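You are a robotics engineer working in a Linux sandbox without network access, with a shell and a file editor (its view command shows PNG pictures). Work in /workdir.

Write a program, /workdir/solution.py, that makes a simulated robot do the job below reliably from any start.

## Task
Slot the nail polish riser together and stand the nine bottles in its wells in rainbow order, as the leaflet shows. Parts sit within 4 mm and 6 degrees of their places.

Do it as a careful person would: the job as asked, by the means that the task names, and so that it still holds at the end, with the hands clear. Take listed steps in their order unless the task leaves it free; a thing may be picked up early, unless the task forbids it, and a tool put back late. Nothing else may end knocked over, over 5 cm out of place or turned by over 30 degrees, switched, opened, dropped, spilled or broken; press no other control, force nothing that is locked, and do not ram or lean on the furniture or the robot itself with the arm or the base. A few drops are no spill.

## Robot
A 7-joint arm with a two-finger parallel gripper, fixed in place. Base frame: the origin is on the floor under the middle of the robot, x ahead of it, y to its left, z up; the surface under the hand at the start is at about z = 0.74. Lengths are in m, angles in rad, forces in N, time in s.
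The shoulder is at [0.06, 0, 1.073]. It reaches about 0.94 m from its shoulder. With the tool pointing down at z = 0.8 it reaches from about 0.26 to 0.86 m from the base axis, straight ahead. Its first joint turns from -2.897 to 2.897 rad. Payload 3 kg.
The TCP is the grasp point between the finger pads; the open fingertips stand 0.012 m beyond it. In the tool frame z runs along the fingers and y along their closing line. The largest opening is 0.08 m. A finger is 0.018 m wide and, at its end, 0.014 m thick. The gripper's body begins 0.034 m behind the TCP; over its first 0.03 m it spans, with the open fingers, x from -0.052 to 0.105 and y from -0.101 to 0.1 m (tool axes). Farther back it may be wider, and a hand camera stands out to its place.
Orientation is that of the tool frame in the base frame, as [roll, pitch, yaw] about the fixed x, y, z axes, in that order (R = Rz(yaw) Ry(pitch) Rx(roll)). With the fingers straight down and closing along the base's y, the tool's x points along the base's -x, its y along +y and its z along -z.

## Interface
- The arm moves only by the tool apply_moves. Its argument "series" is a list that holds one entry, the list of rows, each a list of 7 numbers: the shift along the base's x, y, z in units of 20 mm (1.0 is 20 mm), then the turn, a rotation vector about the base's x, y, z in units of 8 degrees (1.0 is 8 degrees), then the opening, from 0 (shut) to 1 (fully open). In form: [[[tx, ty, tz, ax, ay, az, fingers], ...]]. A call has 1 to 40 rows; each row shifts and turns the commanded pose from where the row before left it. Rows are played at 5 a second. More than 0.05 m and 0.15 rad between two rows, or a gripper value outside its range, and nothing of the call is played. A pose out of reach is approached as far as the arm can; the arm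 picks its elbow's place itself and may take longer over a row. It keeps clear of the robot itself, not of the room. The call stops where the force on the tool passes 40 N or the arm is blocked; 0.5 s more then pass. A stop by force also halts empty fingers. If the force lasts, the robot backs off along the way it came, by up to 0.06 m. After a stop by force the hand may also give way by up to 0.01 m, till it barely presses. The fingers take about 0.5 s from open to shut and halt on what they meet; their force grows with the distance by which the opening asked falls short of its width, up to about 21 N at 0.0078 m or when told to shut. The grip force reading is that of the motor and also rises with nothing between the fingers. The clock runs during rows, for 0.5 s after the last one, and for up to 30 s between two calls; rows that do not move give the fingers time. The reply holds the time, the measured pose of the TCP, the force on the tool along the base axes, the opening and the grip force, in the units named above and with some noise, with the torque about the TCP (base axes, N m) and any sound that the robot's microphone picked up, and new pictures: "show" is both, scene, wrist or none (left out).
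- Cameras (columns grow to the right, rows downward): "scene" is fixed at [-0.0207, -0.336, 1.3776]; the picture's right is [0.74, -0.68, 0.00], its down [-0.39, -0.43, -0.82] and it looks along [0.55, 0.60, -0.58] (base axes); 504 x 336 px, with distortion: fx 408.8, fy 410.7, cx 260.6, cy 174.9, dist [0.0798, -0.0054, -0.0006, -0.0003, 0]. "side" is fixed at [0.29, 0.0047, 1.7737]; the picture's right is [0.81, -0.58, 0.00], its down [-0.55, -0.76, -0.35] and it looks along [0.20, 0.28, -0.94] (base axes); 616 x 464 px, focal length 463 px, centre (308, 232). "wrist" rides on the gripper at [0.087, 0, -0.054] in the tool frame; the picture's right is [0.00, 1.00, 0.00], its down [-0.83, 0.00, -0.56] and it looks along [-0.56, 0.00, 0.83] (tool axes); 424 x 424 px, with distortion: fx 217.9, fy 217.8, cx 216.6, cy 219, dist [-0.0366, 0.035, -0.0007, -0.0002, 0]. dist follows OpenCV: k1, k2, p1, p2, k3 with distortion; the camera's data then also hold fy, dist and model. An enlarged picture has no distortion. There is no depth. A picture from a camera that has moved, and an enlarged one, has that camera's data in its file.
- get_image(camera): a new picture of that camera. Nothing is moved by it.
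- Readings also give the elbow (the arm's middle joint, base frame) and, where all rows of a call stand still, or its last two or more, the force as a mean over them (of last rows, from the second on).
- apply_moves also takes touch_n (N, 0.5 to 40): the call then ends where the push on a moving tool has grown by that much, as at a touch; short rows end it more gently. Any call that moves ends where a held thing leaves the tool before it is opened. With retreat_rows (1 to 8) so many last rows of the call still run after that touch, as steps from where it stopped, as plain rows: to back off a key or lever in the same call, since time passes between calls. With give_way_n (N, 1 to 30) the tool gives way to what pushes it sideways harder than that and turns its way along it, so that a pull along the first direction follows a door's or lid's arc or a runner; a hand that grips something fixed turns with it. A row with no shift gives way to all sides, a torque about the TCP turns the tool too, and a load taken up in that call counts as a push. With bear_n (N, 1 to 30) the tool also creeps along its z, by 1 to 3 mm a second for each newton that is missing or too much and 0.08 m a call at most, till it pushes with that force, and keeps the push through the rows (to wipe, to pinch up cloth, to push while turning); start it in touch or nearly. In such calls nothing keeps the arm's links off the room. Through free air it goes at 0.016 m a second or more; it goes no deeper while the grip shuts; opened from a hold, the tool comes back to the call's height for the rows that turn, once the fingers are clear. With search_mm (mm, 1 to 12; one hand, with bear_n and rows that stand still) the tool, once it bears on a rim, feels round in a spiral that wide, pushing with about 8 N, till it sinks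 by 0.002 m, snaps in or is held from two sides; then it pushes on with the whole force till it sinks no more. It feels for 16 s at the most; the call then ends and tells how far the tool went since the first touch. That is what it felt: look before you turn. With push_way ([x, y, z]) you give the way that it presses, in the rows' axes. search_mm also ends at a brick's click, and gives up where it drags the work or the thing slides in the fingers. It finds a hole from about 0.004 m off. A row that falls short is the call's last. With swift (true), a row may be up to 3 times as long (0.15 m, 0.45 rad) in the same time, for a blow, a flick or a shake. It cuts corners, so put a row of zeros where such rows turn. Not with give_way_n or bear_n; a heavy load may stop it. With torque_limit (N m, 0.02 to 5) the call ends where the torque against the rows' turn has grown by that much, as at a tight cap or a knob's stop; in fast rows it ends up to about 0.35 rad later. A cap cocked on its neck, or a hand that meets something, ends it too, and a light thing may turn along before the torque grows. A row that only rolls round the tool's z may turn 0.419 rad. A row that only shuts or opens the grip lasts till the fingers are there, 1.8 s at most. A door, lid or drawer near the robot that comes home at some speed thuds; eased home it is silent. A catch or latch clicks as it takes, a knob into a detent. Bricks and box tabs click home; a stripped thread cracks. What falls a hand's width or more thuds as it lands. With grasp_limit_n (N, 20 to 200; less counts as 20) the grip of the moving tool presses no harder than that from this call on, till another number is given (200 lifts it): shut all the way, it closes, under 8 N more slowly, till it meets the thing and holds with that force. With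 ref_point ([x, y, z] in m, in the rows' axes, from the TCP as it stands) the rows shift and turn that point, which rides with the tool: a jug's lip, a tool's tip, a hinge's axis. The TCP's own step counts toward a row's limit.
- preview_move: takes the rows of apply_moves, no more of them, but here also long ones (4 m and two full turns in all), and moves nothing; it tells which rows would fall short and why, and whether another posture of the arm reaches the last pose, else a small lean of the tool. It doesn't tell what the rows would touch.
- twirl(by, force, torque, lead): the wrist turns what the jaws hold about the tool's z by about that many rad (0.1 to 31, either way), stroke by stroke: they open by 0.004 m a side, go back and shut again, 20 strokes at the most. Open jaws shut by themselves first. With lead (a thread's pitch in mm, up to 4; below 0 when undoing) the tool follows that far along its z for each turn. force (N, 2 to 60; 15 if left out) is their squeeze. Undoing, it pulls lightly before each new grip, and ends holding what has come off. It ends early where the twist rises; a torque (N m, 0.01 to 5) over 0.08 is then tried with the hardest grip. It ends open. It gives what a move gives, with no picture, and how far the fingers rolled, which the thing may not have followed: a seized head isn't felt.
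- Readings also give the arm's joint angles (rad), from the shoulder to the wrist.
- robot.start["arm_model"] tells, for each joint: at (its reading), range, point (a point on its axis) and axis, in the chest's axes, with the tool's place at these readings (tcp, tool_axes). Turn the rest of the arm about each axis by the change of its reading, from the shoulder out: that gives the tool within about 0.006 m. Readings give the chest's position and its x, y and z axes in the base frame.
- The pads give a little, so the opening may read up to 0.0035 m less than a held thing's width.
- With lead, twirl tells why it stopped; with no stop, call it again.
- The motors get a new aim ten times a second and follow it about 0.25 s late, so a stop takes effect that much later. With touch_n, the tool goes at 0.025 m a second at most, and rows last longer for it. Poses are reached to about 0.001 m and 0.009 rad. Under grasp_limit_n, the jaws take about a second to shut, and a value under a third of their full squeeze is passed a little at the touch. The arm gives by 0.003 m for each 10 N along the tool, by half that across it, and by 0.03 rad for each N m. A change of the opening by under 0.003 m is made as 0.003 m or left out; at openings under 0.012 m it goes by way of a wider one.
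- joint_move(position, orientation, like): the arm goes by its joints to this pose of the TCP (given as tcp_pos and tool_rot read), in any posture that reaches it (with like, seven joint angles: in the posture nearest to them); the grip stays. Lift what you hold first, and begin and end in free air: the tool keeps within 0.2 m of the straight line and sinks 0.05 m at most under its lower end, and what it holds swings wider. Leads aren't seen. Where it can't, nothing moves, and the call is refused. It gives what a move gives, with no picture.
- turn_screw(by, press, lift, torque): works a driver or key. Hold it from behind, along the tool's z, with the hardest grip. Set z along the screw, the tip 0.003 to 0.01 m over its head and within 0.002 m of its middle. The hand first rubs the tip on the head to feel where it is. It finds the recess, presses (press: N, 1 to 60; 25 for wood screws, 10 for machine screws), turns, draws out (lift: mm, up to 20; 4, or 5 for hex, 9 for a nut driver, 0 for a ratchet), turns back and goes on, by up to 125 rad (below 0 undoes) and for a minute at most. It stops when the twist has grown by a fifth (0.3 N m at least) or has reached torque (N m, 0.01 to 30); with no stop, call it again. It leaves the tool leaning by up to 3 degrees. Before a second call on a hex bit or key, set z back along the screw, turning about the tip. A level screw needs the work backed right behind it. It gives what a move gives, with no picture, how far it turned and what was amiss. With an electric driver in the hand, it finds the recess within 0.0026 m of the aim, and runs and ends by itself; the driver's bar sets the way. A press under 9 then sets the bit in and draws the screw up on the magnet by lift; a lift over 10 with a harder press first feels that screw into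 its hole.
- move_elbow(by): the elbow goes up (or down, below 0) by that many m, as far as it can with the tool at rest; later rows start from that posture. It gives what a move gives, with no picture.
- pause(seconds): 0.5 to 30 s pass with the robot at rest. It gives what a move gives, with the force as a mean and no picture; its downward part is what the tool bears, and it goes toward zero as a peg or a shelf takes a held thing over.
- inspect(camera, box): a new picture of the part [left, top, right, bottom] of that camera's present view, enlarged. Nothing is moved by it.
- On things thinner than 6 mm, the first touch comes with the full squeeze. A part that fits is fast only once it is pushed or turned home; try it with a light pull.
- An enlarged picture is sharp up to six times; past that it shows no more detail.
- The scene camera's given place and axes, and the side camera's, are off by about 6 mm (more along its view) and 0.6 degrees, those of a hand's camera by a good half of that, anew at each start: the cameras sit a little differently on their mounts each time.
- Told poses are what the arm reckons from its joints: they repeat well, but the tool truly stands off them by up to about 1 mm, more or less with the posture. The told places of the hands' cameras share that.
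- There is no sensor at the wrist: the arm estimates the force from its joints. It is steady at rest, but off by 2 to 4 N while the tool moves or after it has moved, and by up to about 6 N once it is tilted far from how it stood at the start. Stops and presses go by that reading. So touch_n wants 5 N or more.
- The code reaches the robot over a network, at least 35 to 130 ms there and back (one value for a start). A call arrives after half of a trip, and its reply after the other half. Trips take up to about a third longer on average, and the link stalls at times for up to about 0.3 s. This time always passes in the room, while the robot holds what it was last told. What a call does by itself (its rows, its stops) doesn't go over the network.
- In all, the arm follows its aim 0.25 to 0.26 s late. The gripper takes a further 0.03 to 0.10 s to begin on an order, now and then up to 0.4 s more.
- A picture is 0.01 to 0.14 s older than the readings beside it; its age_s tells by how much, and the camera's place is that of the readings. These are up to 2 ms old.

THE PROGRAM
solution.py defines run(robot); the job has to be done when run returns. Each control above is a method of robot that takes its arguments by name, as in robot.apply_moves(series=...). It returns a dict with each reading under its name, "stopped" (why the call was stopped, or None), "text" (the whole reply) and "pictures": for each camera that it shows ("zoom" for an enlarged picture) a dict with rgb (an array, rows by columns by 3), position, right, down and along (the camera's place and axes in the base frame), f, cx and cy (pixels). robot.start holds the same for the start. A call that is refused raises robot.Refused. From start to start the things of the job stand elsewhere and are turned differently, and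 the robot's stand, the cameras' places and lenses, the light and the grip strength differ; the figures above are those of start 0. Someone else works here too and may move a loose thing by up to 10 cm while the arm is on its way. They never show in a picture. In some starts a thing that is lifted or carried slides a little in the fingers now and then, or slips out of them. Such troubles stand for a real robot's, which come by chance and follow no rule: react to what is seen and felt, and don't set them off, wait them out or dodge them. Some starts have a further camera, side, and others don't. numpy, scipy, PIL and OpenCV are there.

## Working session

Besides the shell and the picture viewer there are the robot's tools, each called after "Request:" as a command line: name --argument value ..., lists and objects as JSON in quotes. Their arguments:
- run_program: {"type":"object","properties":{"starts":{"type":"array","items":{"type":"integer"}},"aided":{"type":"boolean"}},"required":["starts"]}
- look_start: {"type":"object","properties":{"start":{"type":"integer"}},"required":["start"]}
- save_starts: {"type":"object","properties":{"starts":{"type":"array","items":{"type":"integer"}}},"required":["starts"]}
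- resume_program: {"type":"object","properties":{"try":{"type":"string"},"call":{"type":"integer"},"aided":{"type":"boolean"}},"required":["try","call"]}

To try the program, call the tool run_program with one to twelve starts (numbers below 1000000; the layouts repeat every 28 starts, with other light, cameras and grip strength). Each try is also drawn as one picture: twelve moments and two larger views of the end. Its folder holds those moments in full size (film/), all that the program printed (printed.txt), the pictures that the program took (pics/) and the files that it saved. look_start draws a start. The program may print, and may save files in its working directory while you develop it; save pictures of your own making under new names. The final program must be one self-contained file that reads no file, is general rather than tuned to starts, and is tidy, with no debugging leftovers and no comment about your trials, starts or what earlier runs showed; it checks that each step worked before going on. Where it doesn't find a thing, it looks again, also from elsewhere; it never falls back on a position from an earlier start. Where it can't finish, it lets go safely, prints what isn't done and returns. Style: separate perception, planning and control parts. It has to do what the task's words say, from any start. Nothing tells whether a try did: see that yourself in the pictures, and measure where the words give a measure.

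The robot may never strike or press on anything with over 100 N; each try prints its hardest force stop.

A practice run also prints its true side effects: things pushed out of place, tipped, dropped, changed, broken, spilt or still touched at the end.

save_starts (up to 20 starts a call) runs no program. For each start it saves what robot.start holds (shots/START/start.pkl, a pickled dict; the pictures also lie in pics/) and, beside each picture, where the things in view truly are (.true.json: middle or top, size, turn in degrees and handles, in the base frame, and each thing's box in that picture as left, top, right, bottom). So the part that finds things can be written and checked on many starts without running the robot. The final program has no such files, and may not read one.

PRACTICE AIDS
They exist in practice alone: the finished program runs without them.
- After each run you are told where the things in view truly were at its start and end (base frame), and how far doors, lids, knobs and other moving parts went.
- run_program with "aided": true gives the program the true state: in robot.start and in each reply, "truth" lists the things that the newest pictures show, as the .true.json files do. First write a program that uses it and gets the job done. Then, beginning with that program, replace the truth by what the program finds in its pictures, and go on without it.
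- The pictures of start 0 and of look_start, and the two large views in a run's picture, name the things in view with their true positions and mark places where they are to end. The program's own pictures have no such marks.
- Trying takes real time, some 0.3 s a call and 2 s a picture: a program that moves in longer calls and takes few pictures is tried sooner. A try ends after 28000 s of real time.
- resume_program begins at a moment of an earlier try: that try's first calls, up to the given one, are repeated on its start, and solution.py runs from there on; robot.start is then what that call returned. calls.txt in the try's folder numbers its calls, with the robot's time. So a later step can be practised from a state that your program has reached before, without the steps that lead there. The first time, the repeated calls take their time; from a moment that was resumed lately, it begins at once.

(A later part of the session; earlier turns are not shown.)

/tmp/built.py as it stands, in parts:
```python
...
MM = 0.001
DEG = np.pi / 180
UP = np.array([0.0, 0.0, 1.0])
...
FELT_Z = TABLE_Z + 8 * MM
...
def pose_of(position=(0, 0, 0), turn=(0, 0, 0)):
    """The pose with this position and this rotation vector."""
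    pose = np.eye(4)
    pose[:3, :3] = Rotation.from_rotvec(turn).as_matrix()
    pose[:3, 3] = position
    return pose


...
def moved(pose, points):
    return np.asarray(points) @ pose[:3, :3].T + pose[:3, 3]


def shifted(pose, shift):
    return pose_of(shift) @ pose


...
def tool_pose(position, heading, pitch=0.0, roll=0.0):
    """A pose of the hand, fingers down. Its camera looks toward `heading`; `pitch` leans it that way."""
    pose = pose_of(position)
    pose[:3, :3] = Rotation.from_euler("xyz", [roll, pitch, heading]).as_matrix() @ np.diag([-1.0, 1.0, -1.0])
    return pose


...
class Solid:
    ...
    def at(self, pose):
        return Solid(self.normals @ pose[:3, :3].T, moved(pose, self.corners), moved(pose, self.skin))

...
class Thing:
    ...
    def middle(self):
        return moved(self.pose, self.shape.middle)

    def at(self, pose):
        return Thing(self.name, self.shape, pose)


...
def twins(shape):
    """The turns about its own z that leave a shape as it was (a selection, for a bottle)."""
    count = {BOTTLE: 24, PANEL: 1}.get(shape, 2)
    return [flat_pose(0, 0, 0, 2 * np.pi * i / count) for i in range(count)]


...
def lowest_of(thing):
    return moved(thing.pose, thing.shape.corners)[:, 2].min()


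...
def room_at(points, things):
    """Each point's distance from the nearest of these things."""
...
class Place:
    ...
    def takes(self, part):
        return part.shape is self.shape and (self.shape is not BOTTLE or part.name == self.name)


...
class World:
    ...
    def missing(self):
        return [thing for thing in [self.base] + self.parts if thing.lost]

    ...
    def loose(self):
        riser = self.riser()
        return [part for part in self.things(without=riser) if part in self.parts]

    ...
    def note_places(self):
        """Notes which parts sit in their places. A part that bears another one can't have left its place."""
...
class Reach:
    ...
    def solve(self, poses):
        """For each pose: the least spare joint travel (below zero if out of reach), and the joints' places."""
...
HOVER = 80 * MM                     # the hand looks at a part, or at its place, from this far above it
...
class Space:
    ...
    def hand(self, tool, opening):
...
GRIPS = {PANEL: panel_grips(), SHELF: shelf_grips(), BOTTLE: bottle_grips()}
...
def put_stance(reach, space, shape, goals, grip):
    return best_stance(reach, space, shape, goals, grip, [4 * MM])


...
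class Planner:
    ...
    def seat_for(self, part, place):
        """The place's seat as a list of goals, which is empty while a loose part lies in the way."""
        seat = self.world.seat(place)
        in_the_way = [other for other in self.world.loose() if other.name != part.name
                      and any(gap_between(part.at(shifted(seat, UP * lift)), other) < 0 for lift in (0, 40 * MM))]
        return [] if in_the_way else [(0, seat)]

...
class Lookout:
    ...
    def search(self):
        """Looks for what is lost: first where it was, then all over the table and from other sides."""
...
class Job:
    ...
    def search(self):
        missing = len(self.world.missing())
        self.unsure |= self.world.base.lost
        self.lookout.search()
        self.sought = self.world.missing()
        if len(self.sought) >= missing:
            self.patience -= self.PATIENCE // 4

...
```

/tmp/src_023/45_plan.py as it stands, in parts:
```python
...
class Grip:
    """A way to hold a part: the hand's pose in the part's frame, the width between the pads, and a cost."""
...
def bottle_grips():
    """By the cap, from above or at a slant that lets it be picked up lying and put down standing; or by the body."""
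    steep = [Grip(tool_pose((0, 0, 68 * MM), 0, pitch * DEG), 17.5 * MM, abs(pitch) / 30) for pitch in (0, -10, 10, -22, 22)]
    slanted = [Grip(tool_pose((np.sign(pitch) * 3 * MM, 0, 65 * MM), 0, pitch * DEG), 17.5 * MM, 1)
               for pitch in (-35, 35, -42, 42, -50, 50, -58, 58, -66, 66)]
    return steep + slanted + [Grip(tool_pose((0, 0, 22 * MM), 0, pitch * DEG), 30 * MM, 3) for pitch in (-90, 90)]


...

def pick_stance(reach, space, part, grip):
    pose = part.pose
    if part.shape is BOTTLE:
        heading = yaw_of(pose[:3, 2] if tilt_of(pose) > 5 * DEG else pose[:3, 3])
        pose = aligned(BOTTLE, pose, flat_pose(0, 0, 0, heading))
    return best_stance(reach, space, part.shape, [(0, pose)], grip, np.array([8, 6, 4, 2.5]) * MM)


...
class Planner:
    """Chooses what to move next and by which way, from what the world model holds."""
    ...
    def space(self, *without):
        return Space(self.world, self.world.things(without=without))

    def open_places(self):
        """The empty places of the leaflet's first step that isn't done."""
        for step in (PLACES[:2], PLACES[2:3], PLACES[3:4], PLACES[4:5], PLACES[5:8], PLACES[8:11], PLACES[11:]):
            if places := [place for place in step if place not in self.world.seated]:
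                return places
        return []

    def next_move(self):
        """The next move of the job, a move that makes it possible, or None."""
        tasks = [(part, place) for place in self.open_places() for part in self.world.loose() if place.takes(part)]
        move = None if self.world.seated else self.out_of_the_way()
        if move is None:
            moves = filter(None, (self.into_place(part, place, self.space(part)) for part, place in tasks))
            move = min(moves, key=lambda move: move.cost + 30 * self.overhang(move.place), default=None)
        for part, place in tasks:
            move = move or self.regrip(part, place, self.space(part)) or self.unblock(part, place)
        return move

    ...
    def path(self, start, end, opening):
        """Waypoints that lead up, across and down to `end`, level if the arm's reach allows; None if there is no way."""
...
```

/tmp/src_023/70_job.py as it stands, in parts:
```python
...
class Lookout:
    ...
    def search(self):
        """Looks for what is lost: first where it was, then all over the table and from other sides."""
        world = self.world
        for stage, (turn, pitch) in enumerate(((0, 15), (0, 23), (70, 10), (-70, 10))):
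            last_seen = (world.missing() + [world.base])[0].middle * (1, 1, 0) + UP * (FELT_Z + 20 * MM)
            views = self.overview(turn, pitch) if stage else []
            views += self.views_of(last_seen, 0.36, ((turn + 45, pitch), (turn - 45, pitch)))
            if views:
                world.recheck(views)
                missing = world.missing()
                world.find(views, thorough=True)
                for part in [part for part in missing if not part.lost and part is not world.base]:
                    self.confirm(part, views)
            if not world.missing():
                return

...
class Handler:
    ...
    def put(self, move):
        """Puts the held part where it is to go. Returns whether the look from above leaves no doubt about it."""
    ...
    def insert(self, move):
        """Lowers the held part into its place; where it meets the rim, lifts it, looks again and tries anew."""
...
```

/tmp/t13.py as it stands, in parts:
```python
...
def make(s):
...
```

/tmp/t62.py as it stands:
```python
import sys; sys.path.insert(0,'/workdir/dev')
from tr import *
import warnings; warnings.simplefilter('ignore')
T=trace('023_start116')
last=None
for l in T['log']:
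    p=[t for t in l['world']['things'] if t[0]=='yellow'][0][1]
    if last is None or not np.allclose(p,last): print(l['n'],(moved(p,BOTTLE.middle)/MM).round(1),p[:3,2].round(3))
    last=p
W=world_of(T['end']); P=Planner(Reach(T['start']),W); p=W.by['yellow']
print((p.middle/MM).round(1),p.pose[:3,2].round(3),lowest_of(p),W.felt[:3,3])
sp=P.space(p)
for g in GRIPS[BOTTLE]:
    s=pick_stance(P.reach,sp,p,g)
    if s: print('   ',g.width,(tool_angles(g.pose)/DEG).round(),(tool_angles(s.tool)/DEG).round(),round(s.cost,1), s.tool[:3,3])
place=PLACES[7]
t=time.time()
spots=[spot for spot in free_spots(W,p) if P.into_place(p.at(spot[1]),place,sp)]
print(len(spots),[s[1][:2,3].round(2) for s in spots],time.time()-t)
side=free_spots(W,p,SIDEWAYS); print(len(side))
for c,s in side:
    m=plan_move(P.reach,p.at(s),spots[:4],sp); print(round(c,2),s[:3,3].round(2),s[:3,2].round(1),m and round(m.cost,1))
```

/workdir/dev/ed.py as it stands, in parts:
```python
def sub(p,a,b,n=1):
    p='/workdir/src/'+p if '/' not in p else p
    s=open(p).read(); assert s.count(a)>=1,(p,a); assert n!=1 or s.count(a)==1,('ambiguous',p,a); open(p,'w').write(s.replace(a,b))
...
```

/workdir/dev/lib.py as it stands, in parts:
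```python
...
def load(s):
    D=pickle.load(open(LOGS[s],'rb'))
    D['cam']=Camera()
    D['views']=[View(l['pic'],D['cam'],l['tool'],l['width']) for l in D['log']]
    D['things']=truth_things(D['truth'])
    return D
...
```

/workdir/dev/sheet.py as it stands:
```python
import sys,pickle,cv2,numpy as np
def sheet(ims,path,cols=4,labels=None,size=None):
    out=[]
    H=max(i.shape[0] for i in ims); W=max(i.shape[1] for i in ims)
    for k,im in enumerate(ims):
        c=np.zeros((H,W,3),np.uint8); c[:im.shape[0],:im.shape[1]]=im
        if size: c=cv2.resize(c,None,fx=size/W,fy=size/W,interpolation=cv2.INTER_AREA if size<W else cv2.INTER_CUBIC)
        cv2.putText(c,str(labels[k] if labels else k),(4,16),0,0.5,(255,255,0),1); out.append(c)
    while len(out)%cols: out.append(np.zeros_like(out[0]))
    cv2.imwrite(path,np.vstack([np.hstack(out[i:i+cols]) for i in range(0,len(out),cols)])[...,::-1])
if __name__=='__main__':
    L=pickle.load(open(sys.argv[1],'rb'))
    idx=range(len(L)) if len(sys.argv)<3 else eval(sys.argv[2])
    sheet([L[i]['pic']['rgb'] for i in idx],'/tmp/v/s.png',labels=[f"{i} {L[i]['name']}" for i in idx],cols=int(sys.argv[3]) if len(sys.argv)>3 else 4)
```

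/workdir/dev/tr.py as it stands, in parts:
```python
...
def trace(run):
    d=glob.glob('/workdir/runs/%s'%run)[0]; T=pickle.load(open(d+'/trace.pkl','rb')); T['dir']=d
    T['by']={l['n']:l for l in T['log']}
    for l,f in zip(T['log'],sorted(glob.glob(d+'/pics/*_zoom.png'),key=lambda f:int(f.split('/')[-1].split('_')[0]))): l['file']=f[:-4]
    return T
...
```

```bash
cd /workdir; python - <<'EOF'
import glob,re,numpy as np
np.set_printoptions(precision=2,suppress=True,linewidth=170)
res={}
for f in sorted(glob.glob('runs/0[12][0-9]_start*/trace.txt')):
    if int(f.split('/')[1][:3])<18: continue
    cur=None; seq=[]
    for l in open(f):
        m=re.search(r'PUT (\w+).* -> (.*)',l)
        if m: 
            if seq: res.setdefault(cur,[]).append((f.split('/')[1],seq))
            cur=m.group(1) if m.group(1) in('panel','shelf') else 'bottle'; seq=[]
        m=re.search(r'PRESS (\d+) height (\S+) \[(.*)\]',l)
        if m: seq.append((int(m.group(1)),float(m.group(2)),np.array(m.group(3).split(),float)))
    if seq: res.setdefault(cur,[]).append((f.split('/')[1],seq))
for k,v in res.items():
    print(k,len(v),np.bincount([len(s) for _,s in v]))
    ok=np.array([s[0][2] for _,s in v if len(s)==1]); print('  first-try rel mean',ok.mean(0),'sd',ok.std(0))
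    for r,s in v:
        if len(s)>1: print('   ',r,' | '.join('%d %.1f %s'%(a,b,c[[0,1,3,4,5]]) for a,b,c in s))
EOF
```

```text
panel 104 [ 0 87  6  7  1  1  2]
  first-try rel mean [ 0.02  0.04 -0.15 -0.01  0.01 -0.05] sd [0.34 0.49 1.19 0.2  0.18 0.13]
    018_start0 7 6.5 [ 0.2 -2.7 -2.2 -0.1 -0.2] | 14 4.6 [ 0.6 -4.  -4.  -0.  -0. ] | 7 -0.2 [ 0.2  0.3  0.   0.1 -0.1]
    018_start13 7 8.8 [-0.1  0.1 -0.2 -0.   0.1] | 7 9.3 [ 0.1  0.6 -0.1 -0.  -0.4] | 7 0.1 [-0.1 -0.3  0.  -0.1  0.1]
    018_start4 7 7.8 [-0.2  0.3  0.2 -0.1 -0.3] | 14 0.2 [ 0.2  0.5 -0.2 -0.2  0.1]
    020_start39 7 8.8 [-0.4 -1.8 -1.7 -0.1  0.2] | 7 9.2 [-0.4 -2.1 -1.7  0.1 -0.1] | 7 9.2 [-0.6 -5.3 -3.4  0.4 -0.2] | 7 8.4 [-0.5  1.   0.2  0.1 -0.1] | 14 -0.2 [-0.5  1.6  0.4  0.1 -0.1]
    020_start48 7 9.5 [-0.   0.5 -0.  -0.2 -0.2] | 7 9.2 [-0.2  0.1  0.   0.2  0.3] | 7 0.7 [-0.7 -0.2  0.  -0.1  0.3]
    020_start52 7 4.7 [ 0.7 -1.3 -0.6 -0.1 -0.2] | 14 4.1 [ 1.  -1.7 -2.7  0.1 -0.2]
    020_start52 7 7.4 [ 1.2 -0.5  0.5 -0.1  0. ] | 14 7.4 [ 1.2 -0.3  0.4 -0.  -0. ] | 7 -2.9 [-0.2 -1.  -0.2  0.   0.1]
    020_start55 7 10.5 [ 1.5 -0.   0.1 -0.  -0. ] | 7 0.1 [ 0.   0.6  0.   0.1 -0. ]
    021_start1 7 9.2 [-0.1 -0.5  0.1 -0.2 -0.2] | 7 1.3 [-0.3 -0.2 -0.2 -0.  -0.2]
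    021_start12 7 9.4 [ 0.5  0.3 -0.1 -0.   0.1] | 7 1.3 [ 0.2 -0.3 -0.  -0.2 -0.2]
    021_start24 7 9.9 [ 0.4 -0.6  0.1  0.1  0. ] | 7 9.6 [0.1 0.2 0.1 0.1 0.1] | 7 10.3 [ 0.1 -1.9 -0.3 -0.2 -0.3] | 7 10.2 [ 0.9  1.2  0.  -0.2  0.1] | 7 10.4 [ 1.7  0.1  0.  -0.2  0.2] | 7 0.4 [-0.3  0.   0.  -0.3 -0.1]
    021_start5 7 12.8 [-0.2 -2.3 -2.7  0.2  0.1] | 7 2.4 [-0.1  0.5 -0.1 -0.2  0.2]
    022_start13 7 9.6 [-0.3  0.9  0.1  0.1  0. ] | 7 8.8 [ 0.1  0.2  0.   0.  -0. ] | 7 0.4 [ 0.1 -0.8  0.1 -0.1  0.1]
    022_start16 7 10.5 [ 1.1  0.  -0.2 -0.2 -0.1] | 7 9.4 [ 0.2  0.5 -0.2 -0.1 -0.1] | 7 10.6 [-0.  -1.3 -1.2  0.3  0.1] | 7 10.5 [ 0.5  2.5  0.4  0.3 -0.1] | 7 11.1 [ 2.   0.5 -0.1 -0.1 -0.1] | 7 1.2 [-0.4  0.6 -0.1 -0.2 -0. ]
    022_start80 7 9.4 [ 0.4  0.8  0.  -0.1  0.2] | 7 9.6 [ 0.4  0.5 -0.1 -0.   0.3] | 7 0.5 [-0.1  0.   0.2 -0.2 -0.1]
    023_start115 7 9.7 [ 0.2 -2.  -1.9 -0.1 -0.1] | 7 9.1 [ 0.7 -5.2 -3.5 -0.3 -0.2] | 7 9.1 [ 0.5 -6.2 -3.5  0.  -0.1]
    023_start119 7 10.5 [-0.  -2.6 -1.9 -0.1  0.2] | 7 10.4 [ 0.3 -2.2 -1.6 -0.1 -0.2] | 7 10.8 [ 0.  -7.7 -4.  -0.2  0.2] | 7 0.7 [-0.4  0.4 -0.1  0.5  0.1]
shelf 126 [  0 111  11   0   1   0   2   0   0   1]
  first-try rel mean [ 0.16  0.01  0.23 -0.03 -0.08  0.01] sd [0.59 0.46 0.43 0.17 0.18 0.16]
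    018_start13 7 13.9 [ 1.  -0.4  0.3  0.8 -0.1] | 14 0.6 [-0.5 -0.5 -0.3  0.3 -0.2]
    018_start18 7 14.1 [ 0.4 -1.  -0.2  0.  -0.1] | 14 8.4 [-0.9 -1.4  0.1  2.5 -0.2] | 7 15.7 [ 0.8 -0.2  0.2 -0.3  0. ] | 7 14.6 [-0.7 -0.3  0.2 -0.3  0.2] | 7 15.9 [ 0.2  0.9 -0.1  0.1 -0.1] | 7 8.6 [ 0.5  0.1 -0.2  3.4 -0.1] | 14 8.3 [ 0.7 -0.4 -0.   3.1  0. ] | 7 16.3 [-1.3  0.1  0.3 -0.6 -0.2] | 7 1.2 [ 0.7 -1.5  0.1 -0.1 -0.2]
    018_start4 7 7.6 [-0.9  0.2  0.3  3.5  0. ] | 14 0.5 [ 0.   0.2 -0.3 -0.1  0. ]
    020_start38 7 33.4 [ 0.5 -0.4  0.2 -6.6  0.3] | 7 33.9 [ 1.3 -0.8 -0.2 -6.6  0. ] | 7 16.7 [ 0.4 -2.  -0.3 -3.9 -0.3] | 7 17.5 [ 0.5 -0.4  0.  -1.1 -0.1] | 7 16.0 [ 2.  -0.5 -0.2 -0.6  0.1] | 7 15.7 [-0.3 -0.7  0.  -3.8  0.1]
    020_start38 7 32.1 [ 0.5 -0.1  0.3 -6.5  0. ] | 7 31.5 [ 0.7 -0.3  0.3 -4.2  0.5]
    020_start40 7 12.4 [ 0.4 -0.7  0.3  2.6  0.2] | 14 0.2 [-0.5 -1.3 -0.3  0.1 -0. ]
    020_start40 7 17.9 [-0.2 -1.1  0.2  0.9  0.3] | 7 15.7 [ 0.5 -0.4  0.  -3.7 -0.1] | 7 17.0 [ 0.1 -3.  -0.3 -0.1  0.1] | 7 0.7 [ 0.2  0.2 -0.3 -0.1 -0.3]
    020_start52 7 18.8 [-2.   0.9 -0.1  0.2  0.2] | 7 18.7 [-1.4  0.5 -0.1  0.2 -0.3] | 7 18.7 [-1.2 -0.4  0.1  0.  -0.3] | 7 19.1 [-2.3  1.4 -0.2 -0.2  0.5] | 7 4.2 [ 0.2  0.7  0.2  0.4 -0.3] | 14 2.7 [ 0.4  0.3 -0.3  0.  -0.3]
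    020_start52 7 3.4 [-1.5  0.2 -0.1 -0.6  0.7] | 14 4.2 [-1.8 -0.5 -0.2 -0.9  0.4]
    020_start52 7 4.1 [ 0.5  0.2 -0.   1.3  0. ] | 14 4.5 [ 0.1  0.3  0.7  1.5 -0. ]
    020_start52 7 5.8 [-2.2 -0.2 -0.7 -1.4  0.1] | 14 6.4 [-3.2 -0.3 -1.1 -1.6  0.1]
    020_start52 7 6.2 [-2.1  0.8 -0.3 -1.5  0.1] | 14 6.6 [-2.9  0.3 -0.7 -1.6  0.3]
    020_start55 7 8.8 [-1.2 -0.6 -0.1  0.5 -0.2] | 14 1.0 [-1.3 -0.9 -0.1 -0.3 -0.3]
    022_start52 7 5.1 [-1.9  0.  -0.3 -2.  -0.1] | 14 0.6 [-1.1 -0.5  0.1 -0.2 -0.1]
    022_start80 7 7.9 [-1.  -0.4 -0.3  0.3 -0.3] | 14 0.8 [-1.3 -0.7  0.2  0.2 -0.3]
bottle 270 [  0 248   8   2   1   0   0   1   0   2   5   1   0   0   0   0   0   2]
  first-try rel mean [ 0.42  0.12  0.76  0.02 -0.24  0.  ] sd [0.62 0.52 0.77 0.2  0.38 0.  ]
    018_start0 7 4.4 [ 0.1 -0.  -0.  -1.7 -0. ] | 14 4.8 [ 0.7  0.3  0.  -1.6  0. ] | 7 4.9 [-0.2 -0.3  0.  -0.9  0. ] | 14 5.0 [-0.   0.2 -0.1 -0.9  0. ] | 7 14.0 [-0.7 -2.4 -0.6  0.3  0. ] | 7 5.0 [ 0.6  2.   0.6 -0.9  0. ] | 14 4.6 [ 0.4  1.1  0.  -0.4 -0. ] | 7 14.5 [ 1.4 -0.7 -0.5 -0.2 -0. ] | 7 4.9 [-0.4  1.   0.4 -1.2  0. ] | 14 4.5 [-0.1  0.2  0.  -1.7  0. ] | 7 14.1 [-0.2 -2.4 -0.2  0.2 -0. ] | 7 5.0 [ 0.6  1.4 -0.2 -1.1 -0. ] | 14 5.2 [ 0.9  2.4 -0.1 -1.5 -0. ] | 7 5.3 [ 0.9 -0.1  0.3  0.5 -0. ] | 14 5.2 [ 1.2  0.2  0.1 -0.  -0. ] | 7 4.6 [-0.6 -0.3 -0.1 -1.2 -0. ] | 14 4.5 [-0.8  0.4  0.1 -1.8 -0. ]
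    018_start1 7 2.2 [ 1.6  0.3 -0.1 -1.  -0. ] | 14 2.0 [ 1.2  0.6  0.4 -0.6  0. ]
    018_start13 7 9.0 [-1.3 -0.8 -0.2  0.5  0. ] | 7 9.3 [-0.6 -0.5  0.1  0.3 -0. ] | 7 0.9 [ 0.1 -2.   0.1  0.1  0. ]
    018_start13 7 8.7 [-0.   0.1 -0.1  0.   0. ] | 7 8.1 [-1.2 -1.3 -0.2  0.5 -0. ] | 14 8.4 [-2.  -1.7 -0.2  0.9 -0. ] | 7 10.4 [-3.5 -1.1  0.4  1.9 -0. ]
    018_start24 7 2.3 [ 1.1  0.4 -0.1 -0.5  0. ] | 14 2.2 [ 1.8 -0.1  0.4 -0.2 -0. ]
    018_start24 7 11.8 [-0.5  0.9 -0.2  0.3  0. ] | 7 12.5 [0.2 0.9 0.3 0.2 0. ] | 7 12.8 [-0.  -0.7 -0.1  0.3  0. ] | 7 12.5 [ 0.6  1.2 -0.2 -0.1 -0. ] | 7 13.1 [ 1.1  0.5  0.2  0.4 -0. ] | 7 13.0 [-1.   1.2  0.2  0.2  0. ] | 7 13.1 [-0.6 -1.5 -0.2  0.2 -0. ] | 7 12.5 [ 2.   2.8 -0.  -0.2 -0. ] | 7 12.9 [ 3.   0.6 -0.1  0.2  0. ] | 7 12.9 [-3.   1.  -0.2  0.5 -0. ]
    018_start24 7 12.0 [-0.4  0.9 -0.1  0.6  0. ] | 7 12.1 [ 0.2  0.4 -0.   0.2 -0. ] | 7 12.5 [ 0.7 -0.7 -0.1  0.1 -0. ] | 7 12.4 [0.1 2.3 0.  0.  0. ] | 7 12.8 [ 0.7  0.1 -0.1  0.4  0. ] | 7 12.9 [-1.5  0.3 -0.1  0.4 -0. ] | 7 12.6 [-0.5 -2.  -0.1  0.5 -0. ] | 7 12.8 [ 2.2  1.9 -0.8 -0.6 -0. ] | 7 12.9 [ 2.6  0.7 -0.4  0.5  0. ] | 7 12.9 [-3.1  0.6  0.2  0.7  0. ]
    018_start4 7 2.3 [-0.4  1.4  0.2 -1.6  0. ] | 14 2.8 [ 0.6  1.8  0.  -0.5 -0. ] | 7 2.8 [-0.4  0.9 -0.  -1.   0. ] | 14 2.9 [ 0.5  1.1  0.2 -0.7  0. ] | 7 2.4 [-0.   0.1  0.2 -0.8  0. ] | 14 2.6 [ 0.6  0.2  0.2 -0.7 -0. ] | 7 2.9 [-0.2  1.8  0.2 -0.7 -0. ] | 14 3.1 [-0.5  1.9 -0.  -0.4  0. ] | 7 2.8 [ 0.4  1.   0.1 -0.4  0. ] | 14 2.2 [ 1.3  1.6  0.3 -0.3  0. ] | 7 1.7 [-1.8  1.5  0.3 -2.1  0. ]
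    018_start4 7 11.5 [-1.1 -0.5 -0.1  0.2 -0. ] | 7 11.7 [-1.4 -0.3 -0.1  0.4  0. ] | 7 12.1 [-0.3 -1.3  0.3  0.1 -0. ] | 7 12.4 [-1.1  1.4  0.   0.   0. ] | 7 12.4 [ 0.4 -0.3  0.1 -0.2 -0. ] | 7 12.5 [-2.3 -0.2  0.1  0.4  0. ] | 7 12.9 [ 0.3 -2.   0.7 -0.6  0. ] | 7 12.6 [-1.   2.3  0.4  0.1 -0. ] | 7 11.9 [ 0.2 -0.5 -0.2  0.4  0. ]
    018_start4 7 11.2 [-0.8 -0.7 -0.1 -0.   0. ] | 7 12.0 [-0.7 -0.6 -0.   0.1 -0. ] | 7 12.2 [-1.3 -1.5  0.3 -0.1 -0. ] | 7 12.2 [-1.5  1.4  0.2 -0.1 -0. ] | 7 12.3 [ 0.6 -1.  -0.2 -0.6 -0. ] | 7 12.6 [-1.6 -0.2  0.2 -0.3 -0. ] | 7 11.5 [-0.7 -2.2  0.2 -0.1  0. ]
    018_start6 7 2.6 [-0.1 -0.9 -0.1 -0.6 -0. ] | 14 2.9 [ 0.9  0.4  0.2 -1.2 -0. ] | 7 3.4 [ 0.8  0.  -0.1 -0.9  0. ] | 14 3.7 [ 0.7 -0.1 -0.1 -0.5  0. ] | 7 3.7 [ 0.5 -0.8 -0.  -0.5 -0. ] | 14 3.9 [ 1.1 -0.9  0.  -0.5 -0. ] | 7 3.8 [ 0.7  1.4 -0.1 -0.5  0. ] | 14 3.6 [ 0.9  1.3 -0.2 -0.7  0. ] | 7 13.3 [ 2.2 -0.3 -0.1 -0.2  0. ] | 7 3.8 [-0.7  0.4  0.3 -0.4  0. ] | 14 3.6 [-0.3  0.2  0.1 -0.5  0. ] | 7 3.8 [ 0.1 -2.   0.2 -0.3  0. ] | 14 3.7 [ 0.7 -2.   0.1 -0.3 -0. ] | 7 13.4 [ 0.7  3.1  0.2 -0.2 -0. ] | 7 13.9 [ 2.7 -0.4 -0.1  0.1 -0. ] | 7 3.5 [-0.8  0.4  0.2 -1.2  0. ] | 14 3.6 [-1.2  0.1 -0.1 -0.4  0. ]
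    018_start6 7 11.6 [ 0.  -0.4  0.  -0.   0. ] | 7 12.0 [-0.1  0.8  0.3  0.1 -0. ] | 7 12.3 [ 0.5 -1.2  0.3 -0.1  0. ] | 7 12.2 [ 0.7  1.2 -0.2  0.1 -0. ] | 7 12.6 [ 1.4  0.5  0.3 -0.  -0. ] | 7 12.5 [-0.5  0.1  0.2  0.1 -0. ] | 7 12.6 [ 0.1 -1.9  0.3 -0.  -0. ] | 7 12.7 [ 0.2  2.5 -0.2  0.1  0. ] | 7 12.8 [ 3.2  0.1  0.3 -0.   0. ] | 7 12.9 [-2.2  0.9  0.3  0.4 -0. ]
    018_start6 7 11.8 [ 1.3  0.5  0.4  0.1 -0. ] | 7 12.1 [ 0.8  0.4 -0.1 -0.1 -0. ] | 7 12.3 [ 0.4 -0.9  0.4  0.1 -0. ] | 7 12.4 [0.1 1.5 0.3 0.1 0. ] | 7 12.8 [ 2.6  0.  -0.2 -0.2 -0. ] | 7 13.2 [-2.3  0.2  0.4  0.4 -0. ] | 7 13.0 [ 0.5 -2.2 -0.   0.   0. ] | 7 10.7 [ 1.3  2.3  0.1 -0.2 -0. ] | 7 12.3 [1.5 0.7 0.3 0.2 0. ] | 7 12.5 [-2.9  0.2  0.3  0.5 -0. ]
    018_start6 7 11.9 [ 1.8  0.5  0.7 -0.2 -0. ] | 7 12.3 [-0.8  0.3  0.4  0.1 -0. ] | 7 12.4 [ 0.3 -1.  -0.1  0.  -0. ] | 7 12.7 [0.4 1.9 0.4 0.1 0. ] | 7 12.8 [ 1.2 -0.4 -0.1  0.1  0. ] | 7 12.9 [-0.8  0.6  0.4  0.2 -0. ] | 7 12.8 [ 2.5 -1.   0.9 -1.  -0. ] | 7 12.8 [ 1.8  2.  -0.3 -0.5 -0. ] | 7 13.7 [ 3.3  0.8  0.3 -0.6 -0. ] | 7 13.5 [-2.1  0.1 -0.1  0.5  0. ]
    020_start34 7 9.2 [ 0.4 -0.6 -0.1 -0.1  0. ] | 7 1.0 [ 0.3  0.2 -0.  -0.2  0. ]
    020_start47 7 10.5 [ 1.1 -0.7  0.1 -0.1  0. ] | 7 1.9 [ 0.6  0.6  0.2 -0.  -0. ]
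    020_start52 7 11.6 [ 1.5 -0.2 -0.4  0.1  0. ] | 7 2.0 [ 0.1  0.2  0.1 -0.3 -0. ]
    020_start52 7 9.7 [ 1.1  1.5  0.1 -0.2 -0. ] | 7 9.3 [ 1.7  0.7  0.2 -0.2  0. ]
    020_start52 7 9.7 [ 0.9  1.2  0.  -0.1 -0. ] | 7 9.8 [ 1.2  0.9  0.  -0.1 -0. ] | 7 9.6 [ 0.3 -0.4  0.  -0.1 -0. ] | 7 9.7 [ 0.9  1.9  0.1 -0.1  0. ] | 7 9.5 [ 2.3  0.6  0.  -0.1  0. ] | 7 9.5 [-0.2  0.9  0.  -0.1 -0. ] | 7 9.4 [ 0.5 -2.1 -0.2  0.3 -0. ] | 7 9.5 [ 0.9  3.3  0.1 -0.2  0. ] | 7 -0.7 [ 2.2  0.3  0.1  0.1 -0. ]
    020_start55 7 10.1 [ 0.8 -1.   0.2 -0.1 -0. ] | 7 1.1 [ 0.7 -0.  -0.  -0.2  0. ]
    020_start55 7 12.4 [ 1.  -1.3 -0.  -0.3  0. ] | 7 11.5 [-0.  -1.5  0.1  0.1 -0. ] | 7 2.3 [ 0.3 -2.1 -0.1  0.  -0. ]
    022_start25 7 10.1 [ 0.5  0.7  0.2 -0.4  0. ] | 7 1.4 [-0.8  1.2  0.3  0.3  0. ]
```

```bash
cd /workdir; python - <<'EOF'
import sys; sys.path.insert(0,'/workdir/dev')
from ed import *
sub('45_plan.py','''def pick_stance(reach, space, part, grip):
    pose = part.pose
''','''def pick_stance(reach, space, part, grip):
    sunk = -room_at(moved(part.pose, part.shape.corners), space.world.floor).min()     # by an error of measurement
    pose = shifted(part.pose, UP * max(0, sunk))
''')
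sub('45_plan.py','''    return steep + slanted + [Grip(tool_pose((0, 0, 22 * MM), 0, pitch * DEG), 30 * MM, 3) for pitch in (-90, 90)]
''','''    by_body = [Grip(tool_pose((side * 3 * MM, 0, 22 * MM), 0, side * 90 * DEG), 30 * MM, 3) for side in (-1, 1)]
    return steep + slanted + by_body
''')
sub('45_plan.py','''    def next_move(self):
        """The next move of the job, a move that makes it possible, or None."""
        tasks = [(part, place) for place in self.open_places() for part in self.world.loose() if place.takes(part)]
''','''    def tasks(self):
        """The (part, place) pairs of which one is to be done next."""
        return [(part, place) for place in self.open_places() for part in self.world.loose() if place.takes(part)]

    def next_move(self):
        """The next move of the job, a move that makes it possible, or None."""
        tasks = self.tasks()
''')
sub('70_job.py','''        """Looks for what is lost: first where it was, then all over the table and from other sides."""
        world = self.world
''','''        """Looks for what is lost, or else at what is needed next: first where it was, then all over the table."""
        world = self.world
''')
sub('70_job.py','''            last_seen = (world.missing() + [world.base])[0].middle * (1, 1, 0) + UP * (FELT_Z + 20 * MM)
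''','''            wanted = world.missing() + [part for part, _ in self.planner.tasks()] + [world.base]
            last_seen = wanted[0].middle * (1, 1, 0) + UP * (FELT_Z + 20 * MM)
''')
EOF
python /tmp/t62.py 2>&1 | sed -n 8,14p
cat > /tmp/t63.py <<'EOF'
import sys; sys.path.insert(0,'/workdir/dev'); sys.path.insert(0,'/tmp')
from lib import *
from t13 import make
import warnings; warnings.simplefilter('ignore')
seed=int(sys.argv[1])
for s in map(int,sys.argv[2:]):
    W,reach=make(s)
    if W is None: print(s,'no data'); continue
    rng=np.random.default_rng(seed*100+s)
    def shake(p,k=1):
        p.pose=pose_of(p.middle+rng.normal(0,1.5*k,3)*MM)@pose_of(turn=rng.normal(0,1.0*k,3)*DEG)@pose_of(-p.middle)@p.pose
    for p in W.parts: shake(p)
    shake(W.base,.6)
    pl=Planner(reach,W); out=[]; t0=time.time()
    for k in range(24):
        if not pl.open_places(): break
        m=pl.next_move()
        if m is None: out.append('STUCK '+str([p.name for p in pl.open_places()])); pickle.dump([(t.name,t.pose) for t in [W.base]+W.parts],open(f'/tmp/stuck_{seed}_{s}.pkl','wb')); break
        pl.tried.append((m.part.name,m.grip))
        m.part.pose=m.put.part; shake(m.part,.3 if m.place else 1); W.note_places(); a=np.arctan2(m.grip.pose[0,2]+m.grip.pose[1,2],-m.grip.pose[2,2])/DEG
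        if m.cost>3 or not m.place: out.append('%s%s %.1f(p%.0f)'%('' if m.place else 'PARK ',m.part.name,m.cost,a))
    print(s,'%.0fs'%(time.time()-t0),[p.name for p in W.missing()] or '',' '.join(out),flush=True)
EOF
export OMP_NUM_THREADS=1; (python /tmp/t63.py 1 $(seq 0 27) > /tmp/mc1.txt 2>&1 & python /tmp/t63.py 2 $(seq 0 27) > /tmp/mc2.txt 2>&1; wait); cat /tmp/mc1.txt /tmp/mc2.txt
```

```text
[420.8 126.6 752.4] [-1.   -0.05  0.01] 0.737148419485456 [0.66 0.29 0.74]
    0.03 [360. -90.   0.] [183.  -0.   0.] 0.2 [0.44 0.13 0.76]
    0.03 [ 0. 90. -0.] [3. 0. 0.] 0.8 [0.44 0.13 0.76]
15 [array([ 0.38, -0.05]), array([ 0.42, -0.11]), array([0.36, 0.19]), array([0.36, 0.27]), array([0.36, 0.35]), array([ 0.72, -0.11]), array([0.44, 0.55]), array([0.38, 0.59]), array([0.36, 0.43]), array([0.36, 0.51]), array([0.66, 0.03]), array([0.42, 0.01]), array([0.52, 0.51]), array([0.34, 0.65]), array([ 0.68, -0.05])] 2.7399814128875732
36
0.65 [ 0.38 -0.03  0.76] [-0. -1.  0.] 3.4
0.68 [ 0.37 -0.04  0.76] [ 0.7 -0.7  0. ] 4.4
Still running in the background as job /tmp/bash_jobs.1000/9e75a79f1fcb (pid 8499).
```

```bash
cat /tmp/mc1.txt /tmp/mc2.txt | cut -c1-220
```

```text
0 30s  
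1 33s  
2 36s  
3 28s  
4 108s  shelf 2 3.0(p12) PARK teal 0.9(p0) PARK yellow 4.1(p90)
5 30s  
6 48s  shelf 2 3.9(p-24)
7 35s  
8 63s  PARK pink 1.8(p-10) blue 4.2(p66)
9 34s  
10 50s  
11 36s  shelf 1 6.7(p-32)
12 42s  shelf 2 3.1(p-36)
13 43s  shelf 2 3.6(p-12) shelf 1 3.8(p-36)
14 42s  shelf 2 3.5(p-36)
15 41s  
16 41s  
17 28s  pink 4.7(p-66)
18 28s  shelf 2 4.7(p-36)
19 36s  shelf 1 5.0(p-36)
20 24s  shelf 3 3.3(p-24)
21 28s  
22 80s  PARK purple 4.1(p90) purple 3.5(p-66)
23 33s  shelf 1 4.9(p-36)
24 47s  
25 26s  
26 21s  
27 28s  
0 29s  
1 43s  
2 34s  
3 30s  
4 19s  shelf 2 3.4(p24) STUCK ['top shelf']
5 29s  
6 38s  shelf 2 5.7(p-36)
7 23s  
8 61s  PARK pink 2.2(p-22) blue 5.1(p66)
9 32s  
10 35s  
11 27s  shelf 1 6.6(p-32)
12 35s  shelf 2 3.2(p-36)
13 33s  shelf 1 3.8(p-24)
14 41s  
15 41s  
16 37s  
17 26s  pink 3.7(p-66)
18 29s  shelf 2 3.7(p-36)
19 38s  shelf 1 4.9(p-24)
20 27s  
21 32s  
22 80s  PARK purple 3.9(p90) purple 3.5(p-66)
23 31s  shelf 1 5.1(p-36)
24 39s  
25 42s  
26 27s  shelf 1 3.9(p0)
27 33s  
```

```bash
cd /workdir; cat > /tmp/t64.py <<'EOF'
import sys; sys.path.insert(0,'/workdir/dev'); sys.path.insert(0,'/tmp')
from lib import *
from t13 import make
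import warnings; warnings.simplefilter('ignore')
W,reach=make(int(sys.argv[2])); D=dict(pickle.load(open('/tmp/stuck_%s_%s.pkl'%tuple(sys.argv[1:3]),'rb')))
for t in [W.base]+W.parts: t.pose=D[t.name]
W.note_places(); W.note_places()
P=Planner(reach,W)
for p,place in P.tasks():
  print(p.name,p.middle.round(3),p.pose[:3,:3].round(3),lowest_of(p))
  sp=P.space(p)
  print([round(sp.load(p.at(shifted(p.pose, UP*l)))/MM,1) for l in (0,.01,.025,.05)])
  for g in GRIPS[p.shape]:
    for tw in twins(p.shape):
      tool=p.pose@tw@g.pose
      lean=np.arccos(np.clip(-tool[2,2],-1,1))/DEG
      spare=P.reach.solve([tool,shifted(tool,UP*HOVER)])[0]
      if lean<68 and spare.max()>-.3:
        s=pick_stance(P.reach,sp,p,g)
        put=put_stance(P.reach,sp,p.shape,P.seat_for(p,place),g)
        print(g.width,round(g.cost,1),'lean %.0f roll %.2f'%(lean,tool[2,1]),(tool[:3,3]/MM).round(),'spare',spare.round(2),'room %.1f'%(sp.hand(tool,g.width+5*MM)/MM), s and round(s.cost,1), put and round(put.cost,1))
EOF
python /tmp/t64.py 2 4; grep -h "PICK shelf" runs/0{14,18}_start4/trace.txt runs/020_start32/trace.txt runs/023_start116/trace.txt
```

```text
shelf 1 [0.58 0.64 0.76] [[ 0.02  1.    0.03]
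 [-1.    0.02 -0.03]
 [-0.03 -0.03  1.  ]] 0.7434589085049272
[np.float64(-4.1), np.float64(-2.9), np.float64(-5.8), np.float64(-7.1)]
0.046 0.4 lean 14 roll 0.03 [584. 639. 764.] spare [0.01 0.17] room 57.3 None 0.2
0.046 0.8 lean 26 roll 0.03 [584. 639. 765.] spare [0.33 0.44] room 60.4 0.6 None
0.046 1.2 lean 38 roll 0.03 [584. 639. 766.] spare [0.38 0.56] room -1000.0 None None
0.046 0.2 lean 2 roll 0.03 [585. 619. 763.] spare [-1.   -0.19] room 75.2 None 0.1
0.046 0.6 lean 14 roll 0.03 [585. 619. 764.] spare [0.26 0.35] room 72.7 0.4 0.2
0.046 1.0 lean 26 roll 0.03 [585. 619. 765.] spare [0.41 0.55] room -1000.0 0.6 None
0.046 1.4 lean 38 roll 0.03 [585. 619. 765.] spare [0.44 0.61] room -1000.0 None None
0.046 0.6 lean 14 roll 0.03 [584. 659. 765.] spare [-1.   -0.19] room 42.0 None 0.2
0.046 1.0 lean 26 roll 0.03 [584. 659. 766.] spare [0.14 0.3 ] room 46.6 1.4 0.7
0.046 1.4 lean 38 roll 0.03 [584. 659. 767.] spare [0.32 0.45] room -1000.0 None None
0.046 0.8 lean 2 roll 0.03 [585. 599. 762.] spare [0.05 0.17] room 155.7 1.9 0.1
0.046 1.2 lean 14 roll 0.03 [585. 599. 763.] spare [0.4  0.48] room -1000.0 0.4 0.2
0.046 1.6 lean 26 roll 0.03 [585. 599. 764.] spare [0.47 0.64] room -1000.0 0.6 1.1
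0.046 2.0 lean 38 roll 0.03 [585. 599. 765.] spare [0.49 0.66] room -1000.0 None 3.4
0.046 1.6 lean 26 roll 0.03 [584. 679. 766.] spare [-0.19  0.09] room 33.2 None 0.4
0.046 2.0 lean 38 roll 0.03 [584. 679. 767.] spare [0.14 0.33] room -1000.0 None 0.7
0.046 1.8 lean 2 roll 0.03 [585. 579. 762.] spare [0.28 0.35] room -1000.0 0.2 0.1
0.046 2.2 lean 14 roll 0.03 [585. 579. 763.] spare [0.47 0.59] room -1000.0 0.4 0.2
0.046 2.6 lean 26 roll 0.03 [585. 579. 763.] spare [0.52 0.68] room -1000.0 0.6 1.5
0.046 3.0 lean 38 roll 0.03 [585. 579. 764.] spare [0.53 0.7 ] room -1000.0 None 4.1
0.046 2.2 lean 14 roll -0.03 [585. 579. 763.] spare [-0.18 -0.2 ] room -1000.0 None 0.2
0.046 2.6 lean 26 roll -0.03 [585. 579. 763.] spare [0.12 0.05] room -1000.0 2.2 0.4
0.046 3.0 lean 38 roll 0.03 [583. 699. 768.] spare [-0.2   0.15] room -1000.0 None 0.7
0.046 3.0 lean 38 roll -0.03 [585. 579. 764.] spare [0.49 0.39] room -1000.0 0.8 0.6
0.046 3.6 lean 2 roll 0.03 [586. 554. 761.] spare [0.45 0.52] room -1000.0 0.2 0.1
0.046 4.0 lean 14 roll 0.03 [586. 554. 762.] spare [0.54 0.69] room -1000.0 0.4 0.2
0.046 4.0 lean 10 roll 0.03 [586. 554. 762.] spare [0.08 0.18] room -1000.0 1.7 0.3
0.046 4.4 lean 26 roll 0.03 [586. 554. 763.] spare [0.57 0.74] room -1000.0 0.6 1.9
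0.046 4.8 lean 38 roll 0.03 [586. 554. 764.] spare [0.58 0.75] room -1000.0 None None
0.046 4.0 lean 14 roll -0.03 [586. 554. 762.] spare [-0.13 -0.16] room -1000.0 None 0.2
0.046 4.4 lean 26 roll -0.03 [586. 554. 763.] spare [0.19 0.11] room -1000.0 1.7 0.4
0.046 4.8 lean 38 roll -0.03 [586. 554. 764.] spare [0.57 0.46] room -1000.0 1.0 0.6
0.031 5 lean 30 roll -0.03 [583. 608. 770.] spare [0.47 0.64] room 38.6 0.7 0.5
0.031 5 lean 38 roll -0.03 [583. 608. 770.] spare [0.47 0.65] room 35.7 0.8 0.7
0.031 5 lean 46 roll -0.03 [583. 608. 770.] spare [0.46 0.64] room 35.4 0.9 0.8
0.031 5 lean 30 roll -0.03 [582. 668. 772.] spare [0.06 0.24] room -9.9 None 0.5
0.031 5 lean 38 roll -0.03 [582. 668. 772.] spare [0.16 0.32] room -10.2 None 0.7
0.031 5 lean 46 roll -0.03 [582. 668. 772.] spare [0.2  0.37] room -13.5 None 0.8
0.046 7 lean 47 roll -0.03 [586. 541. 762.] spare [0.58 0.76] room -1000.0 None 1.2
  54   128 PICK shelf 3 -> bottom shelf cost 0.2 at [0.389 0.511 0.748] tilt 1 pick [72.  0. -1.] put [90. -0.  0.] open 62 real 481s
  70   154 PICK shelf 1 -> middle shelf cost 1.7 at [0.585 0.637 0.756] tilt 1 pick [ 91. -12.   1.] put [ 90. -12.   0.] open 62 real 577s
  88   182 PICK shelf 2 -> top shelf cost 2.5 at [0.715 0.579 0.756] tilt 1 pick [ 62. -24.   1.] put [ 90. -24.   0.] open 62 real 702s
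  52   120 PICK shelf 3 -> bottom shelf cost 0.1 at [0.387 0.511 0.746] tilt 0 pick [72. -0. -0.] put [90. -0. -0.] open 62 real 502s
  68   146 PICK shelf 1 -> middle shelf cost 1.7 at [0.584 0.638 0.755] tilt 1 pick [ 92. -12.   1.] put [ 91. -12.  -0.] open 62 real 593s
  84   171 PICK shelf 2 -> top shelf cost 3.3 at [0.715 0.579 0.754] tilt 1 pick [ 63. -12.   1.] put [ 91. -12.  -1.] open 54 real 728s
  60   144 PICK shelf 3 -> bottom shelf cost 0.1 at [0.389 0.51  0.747] tilt 1 pick [72. -0. -1.] put [90. -0. -0.] open 62 real 52s
  80   184 PICK shelf 1 -> middle shelf cost 1.6 at [0.586 0.636 0.755] tilt 1 pick [ 91. -12.   1.] put [ 90. -12.  -0.] open 62 real 58s
  96   214 PICK shelf 2 -> top shelf cost 3.1 at [0.715 0.577 0.755] tilt 0 pick [ 63. -24.   0.] put [ 90. -24.   0.] open 62 real 60sgrep: runs/014_start4/trace.txt: No such file or directory
```

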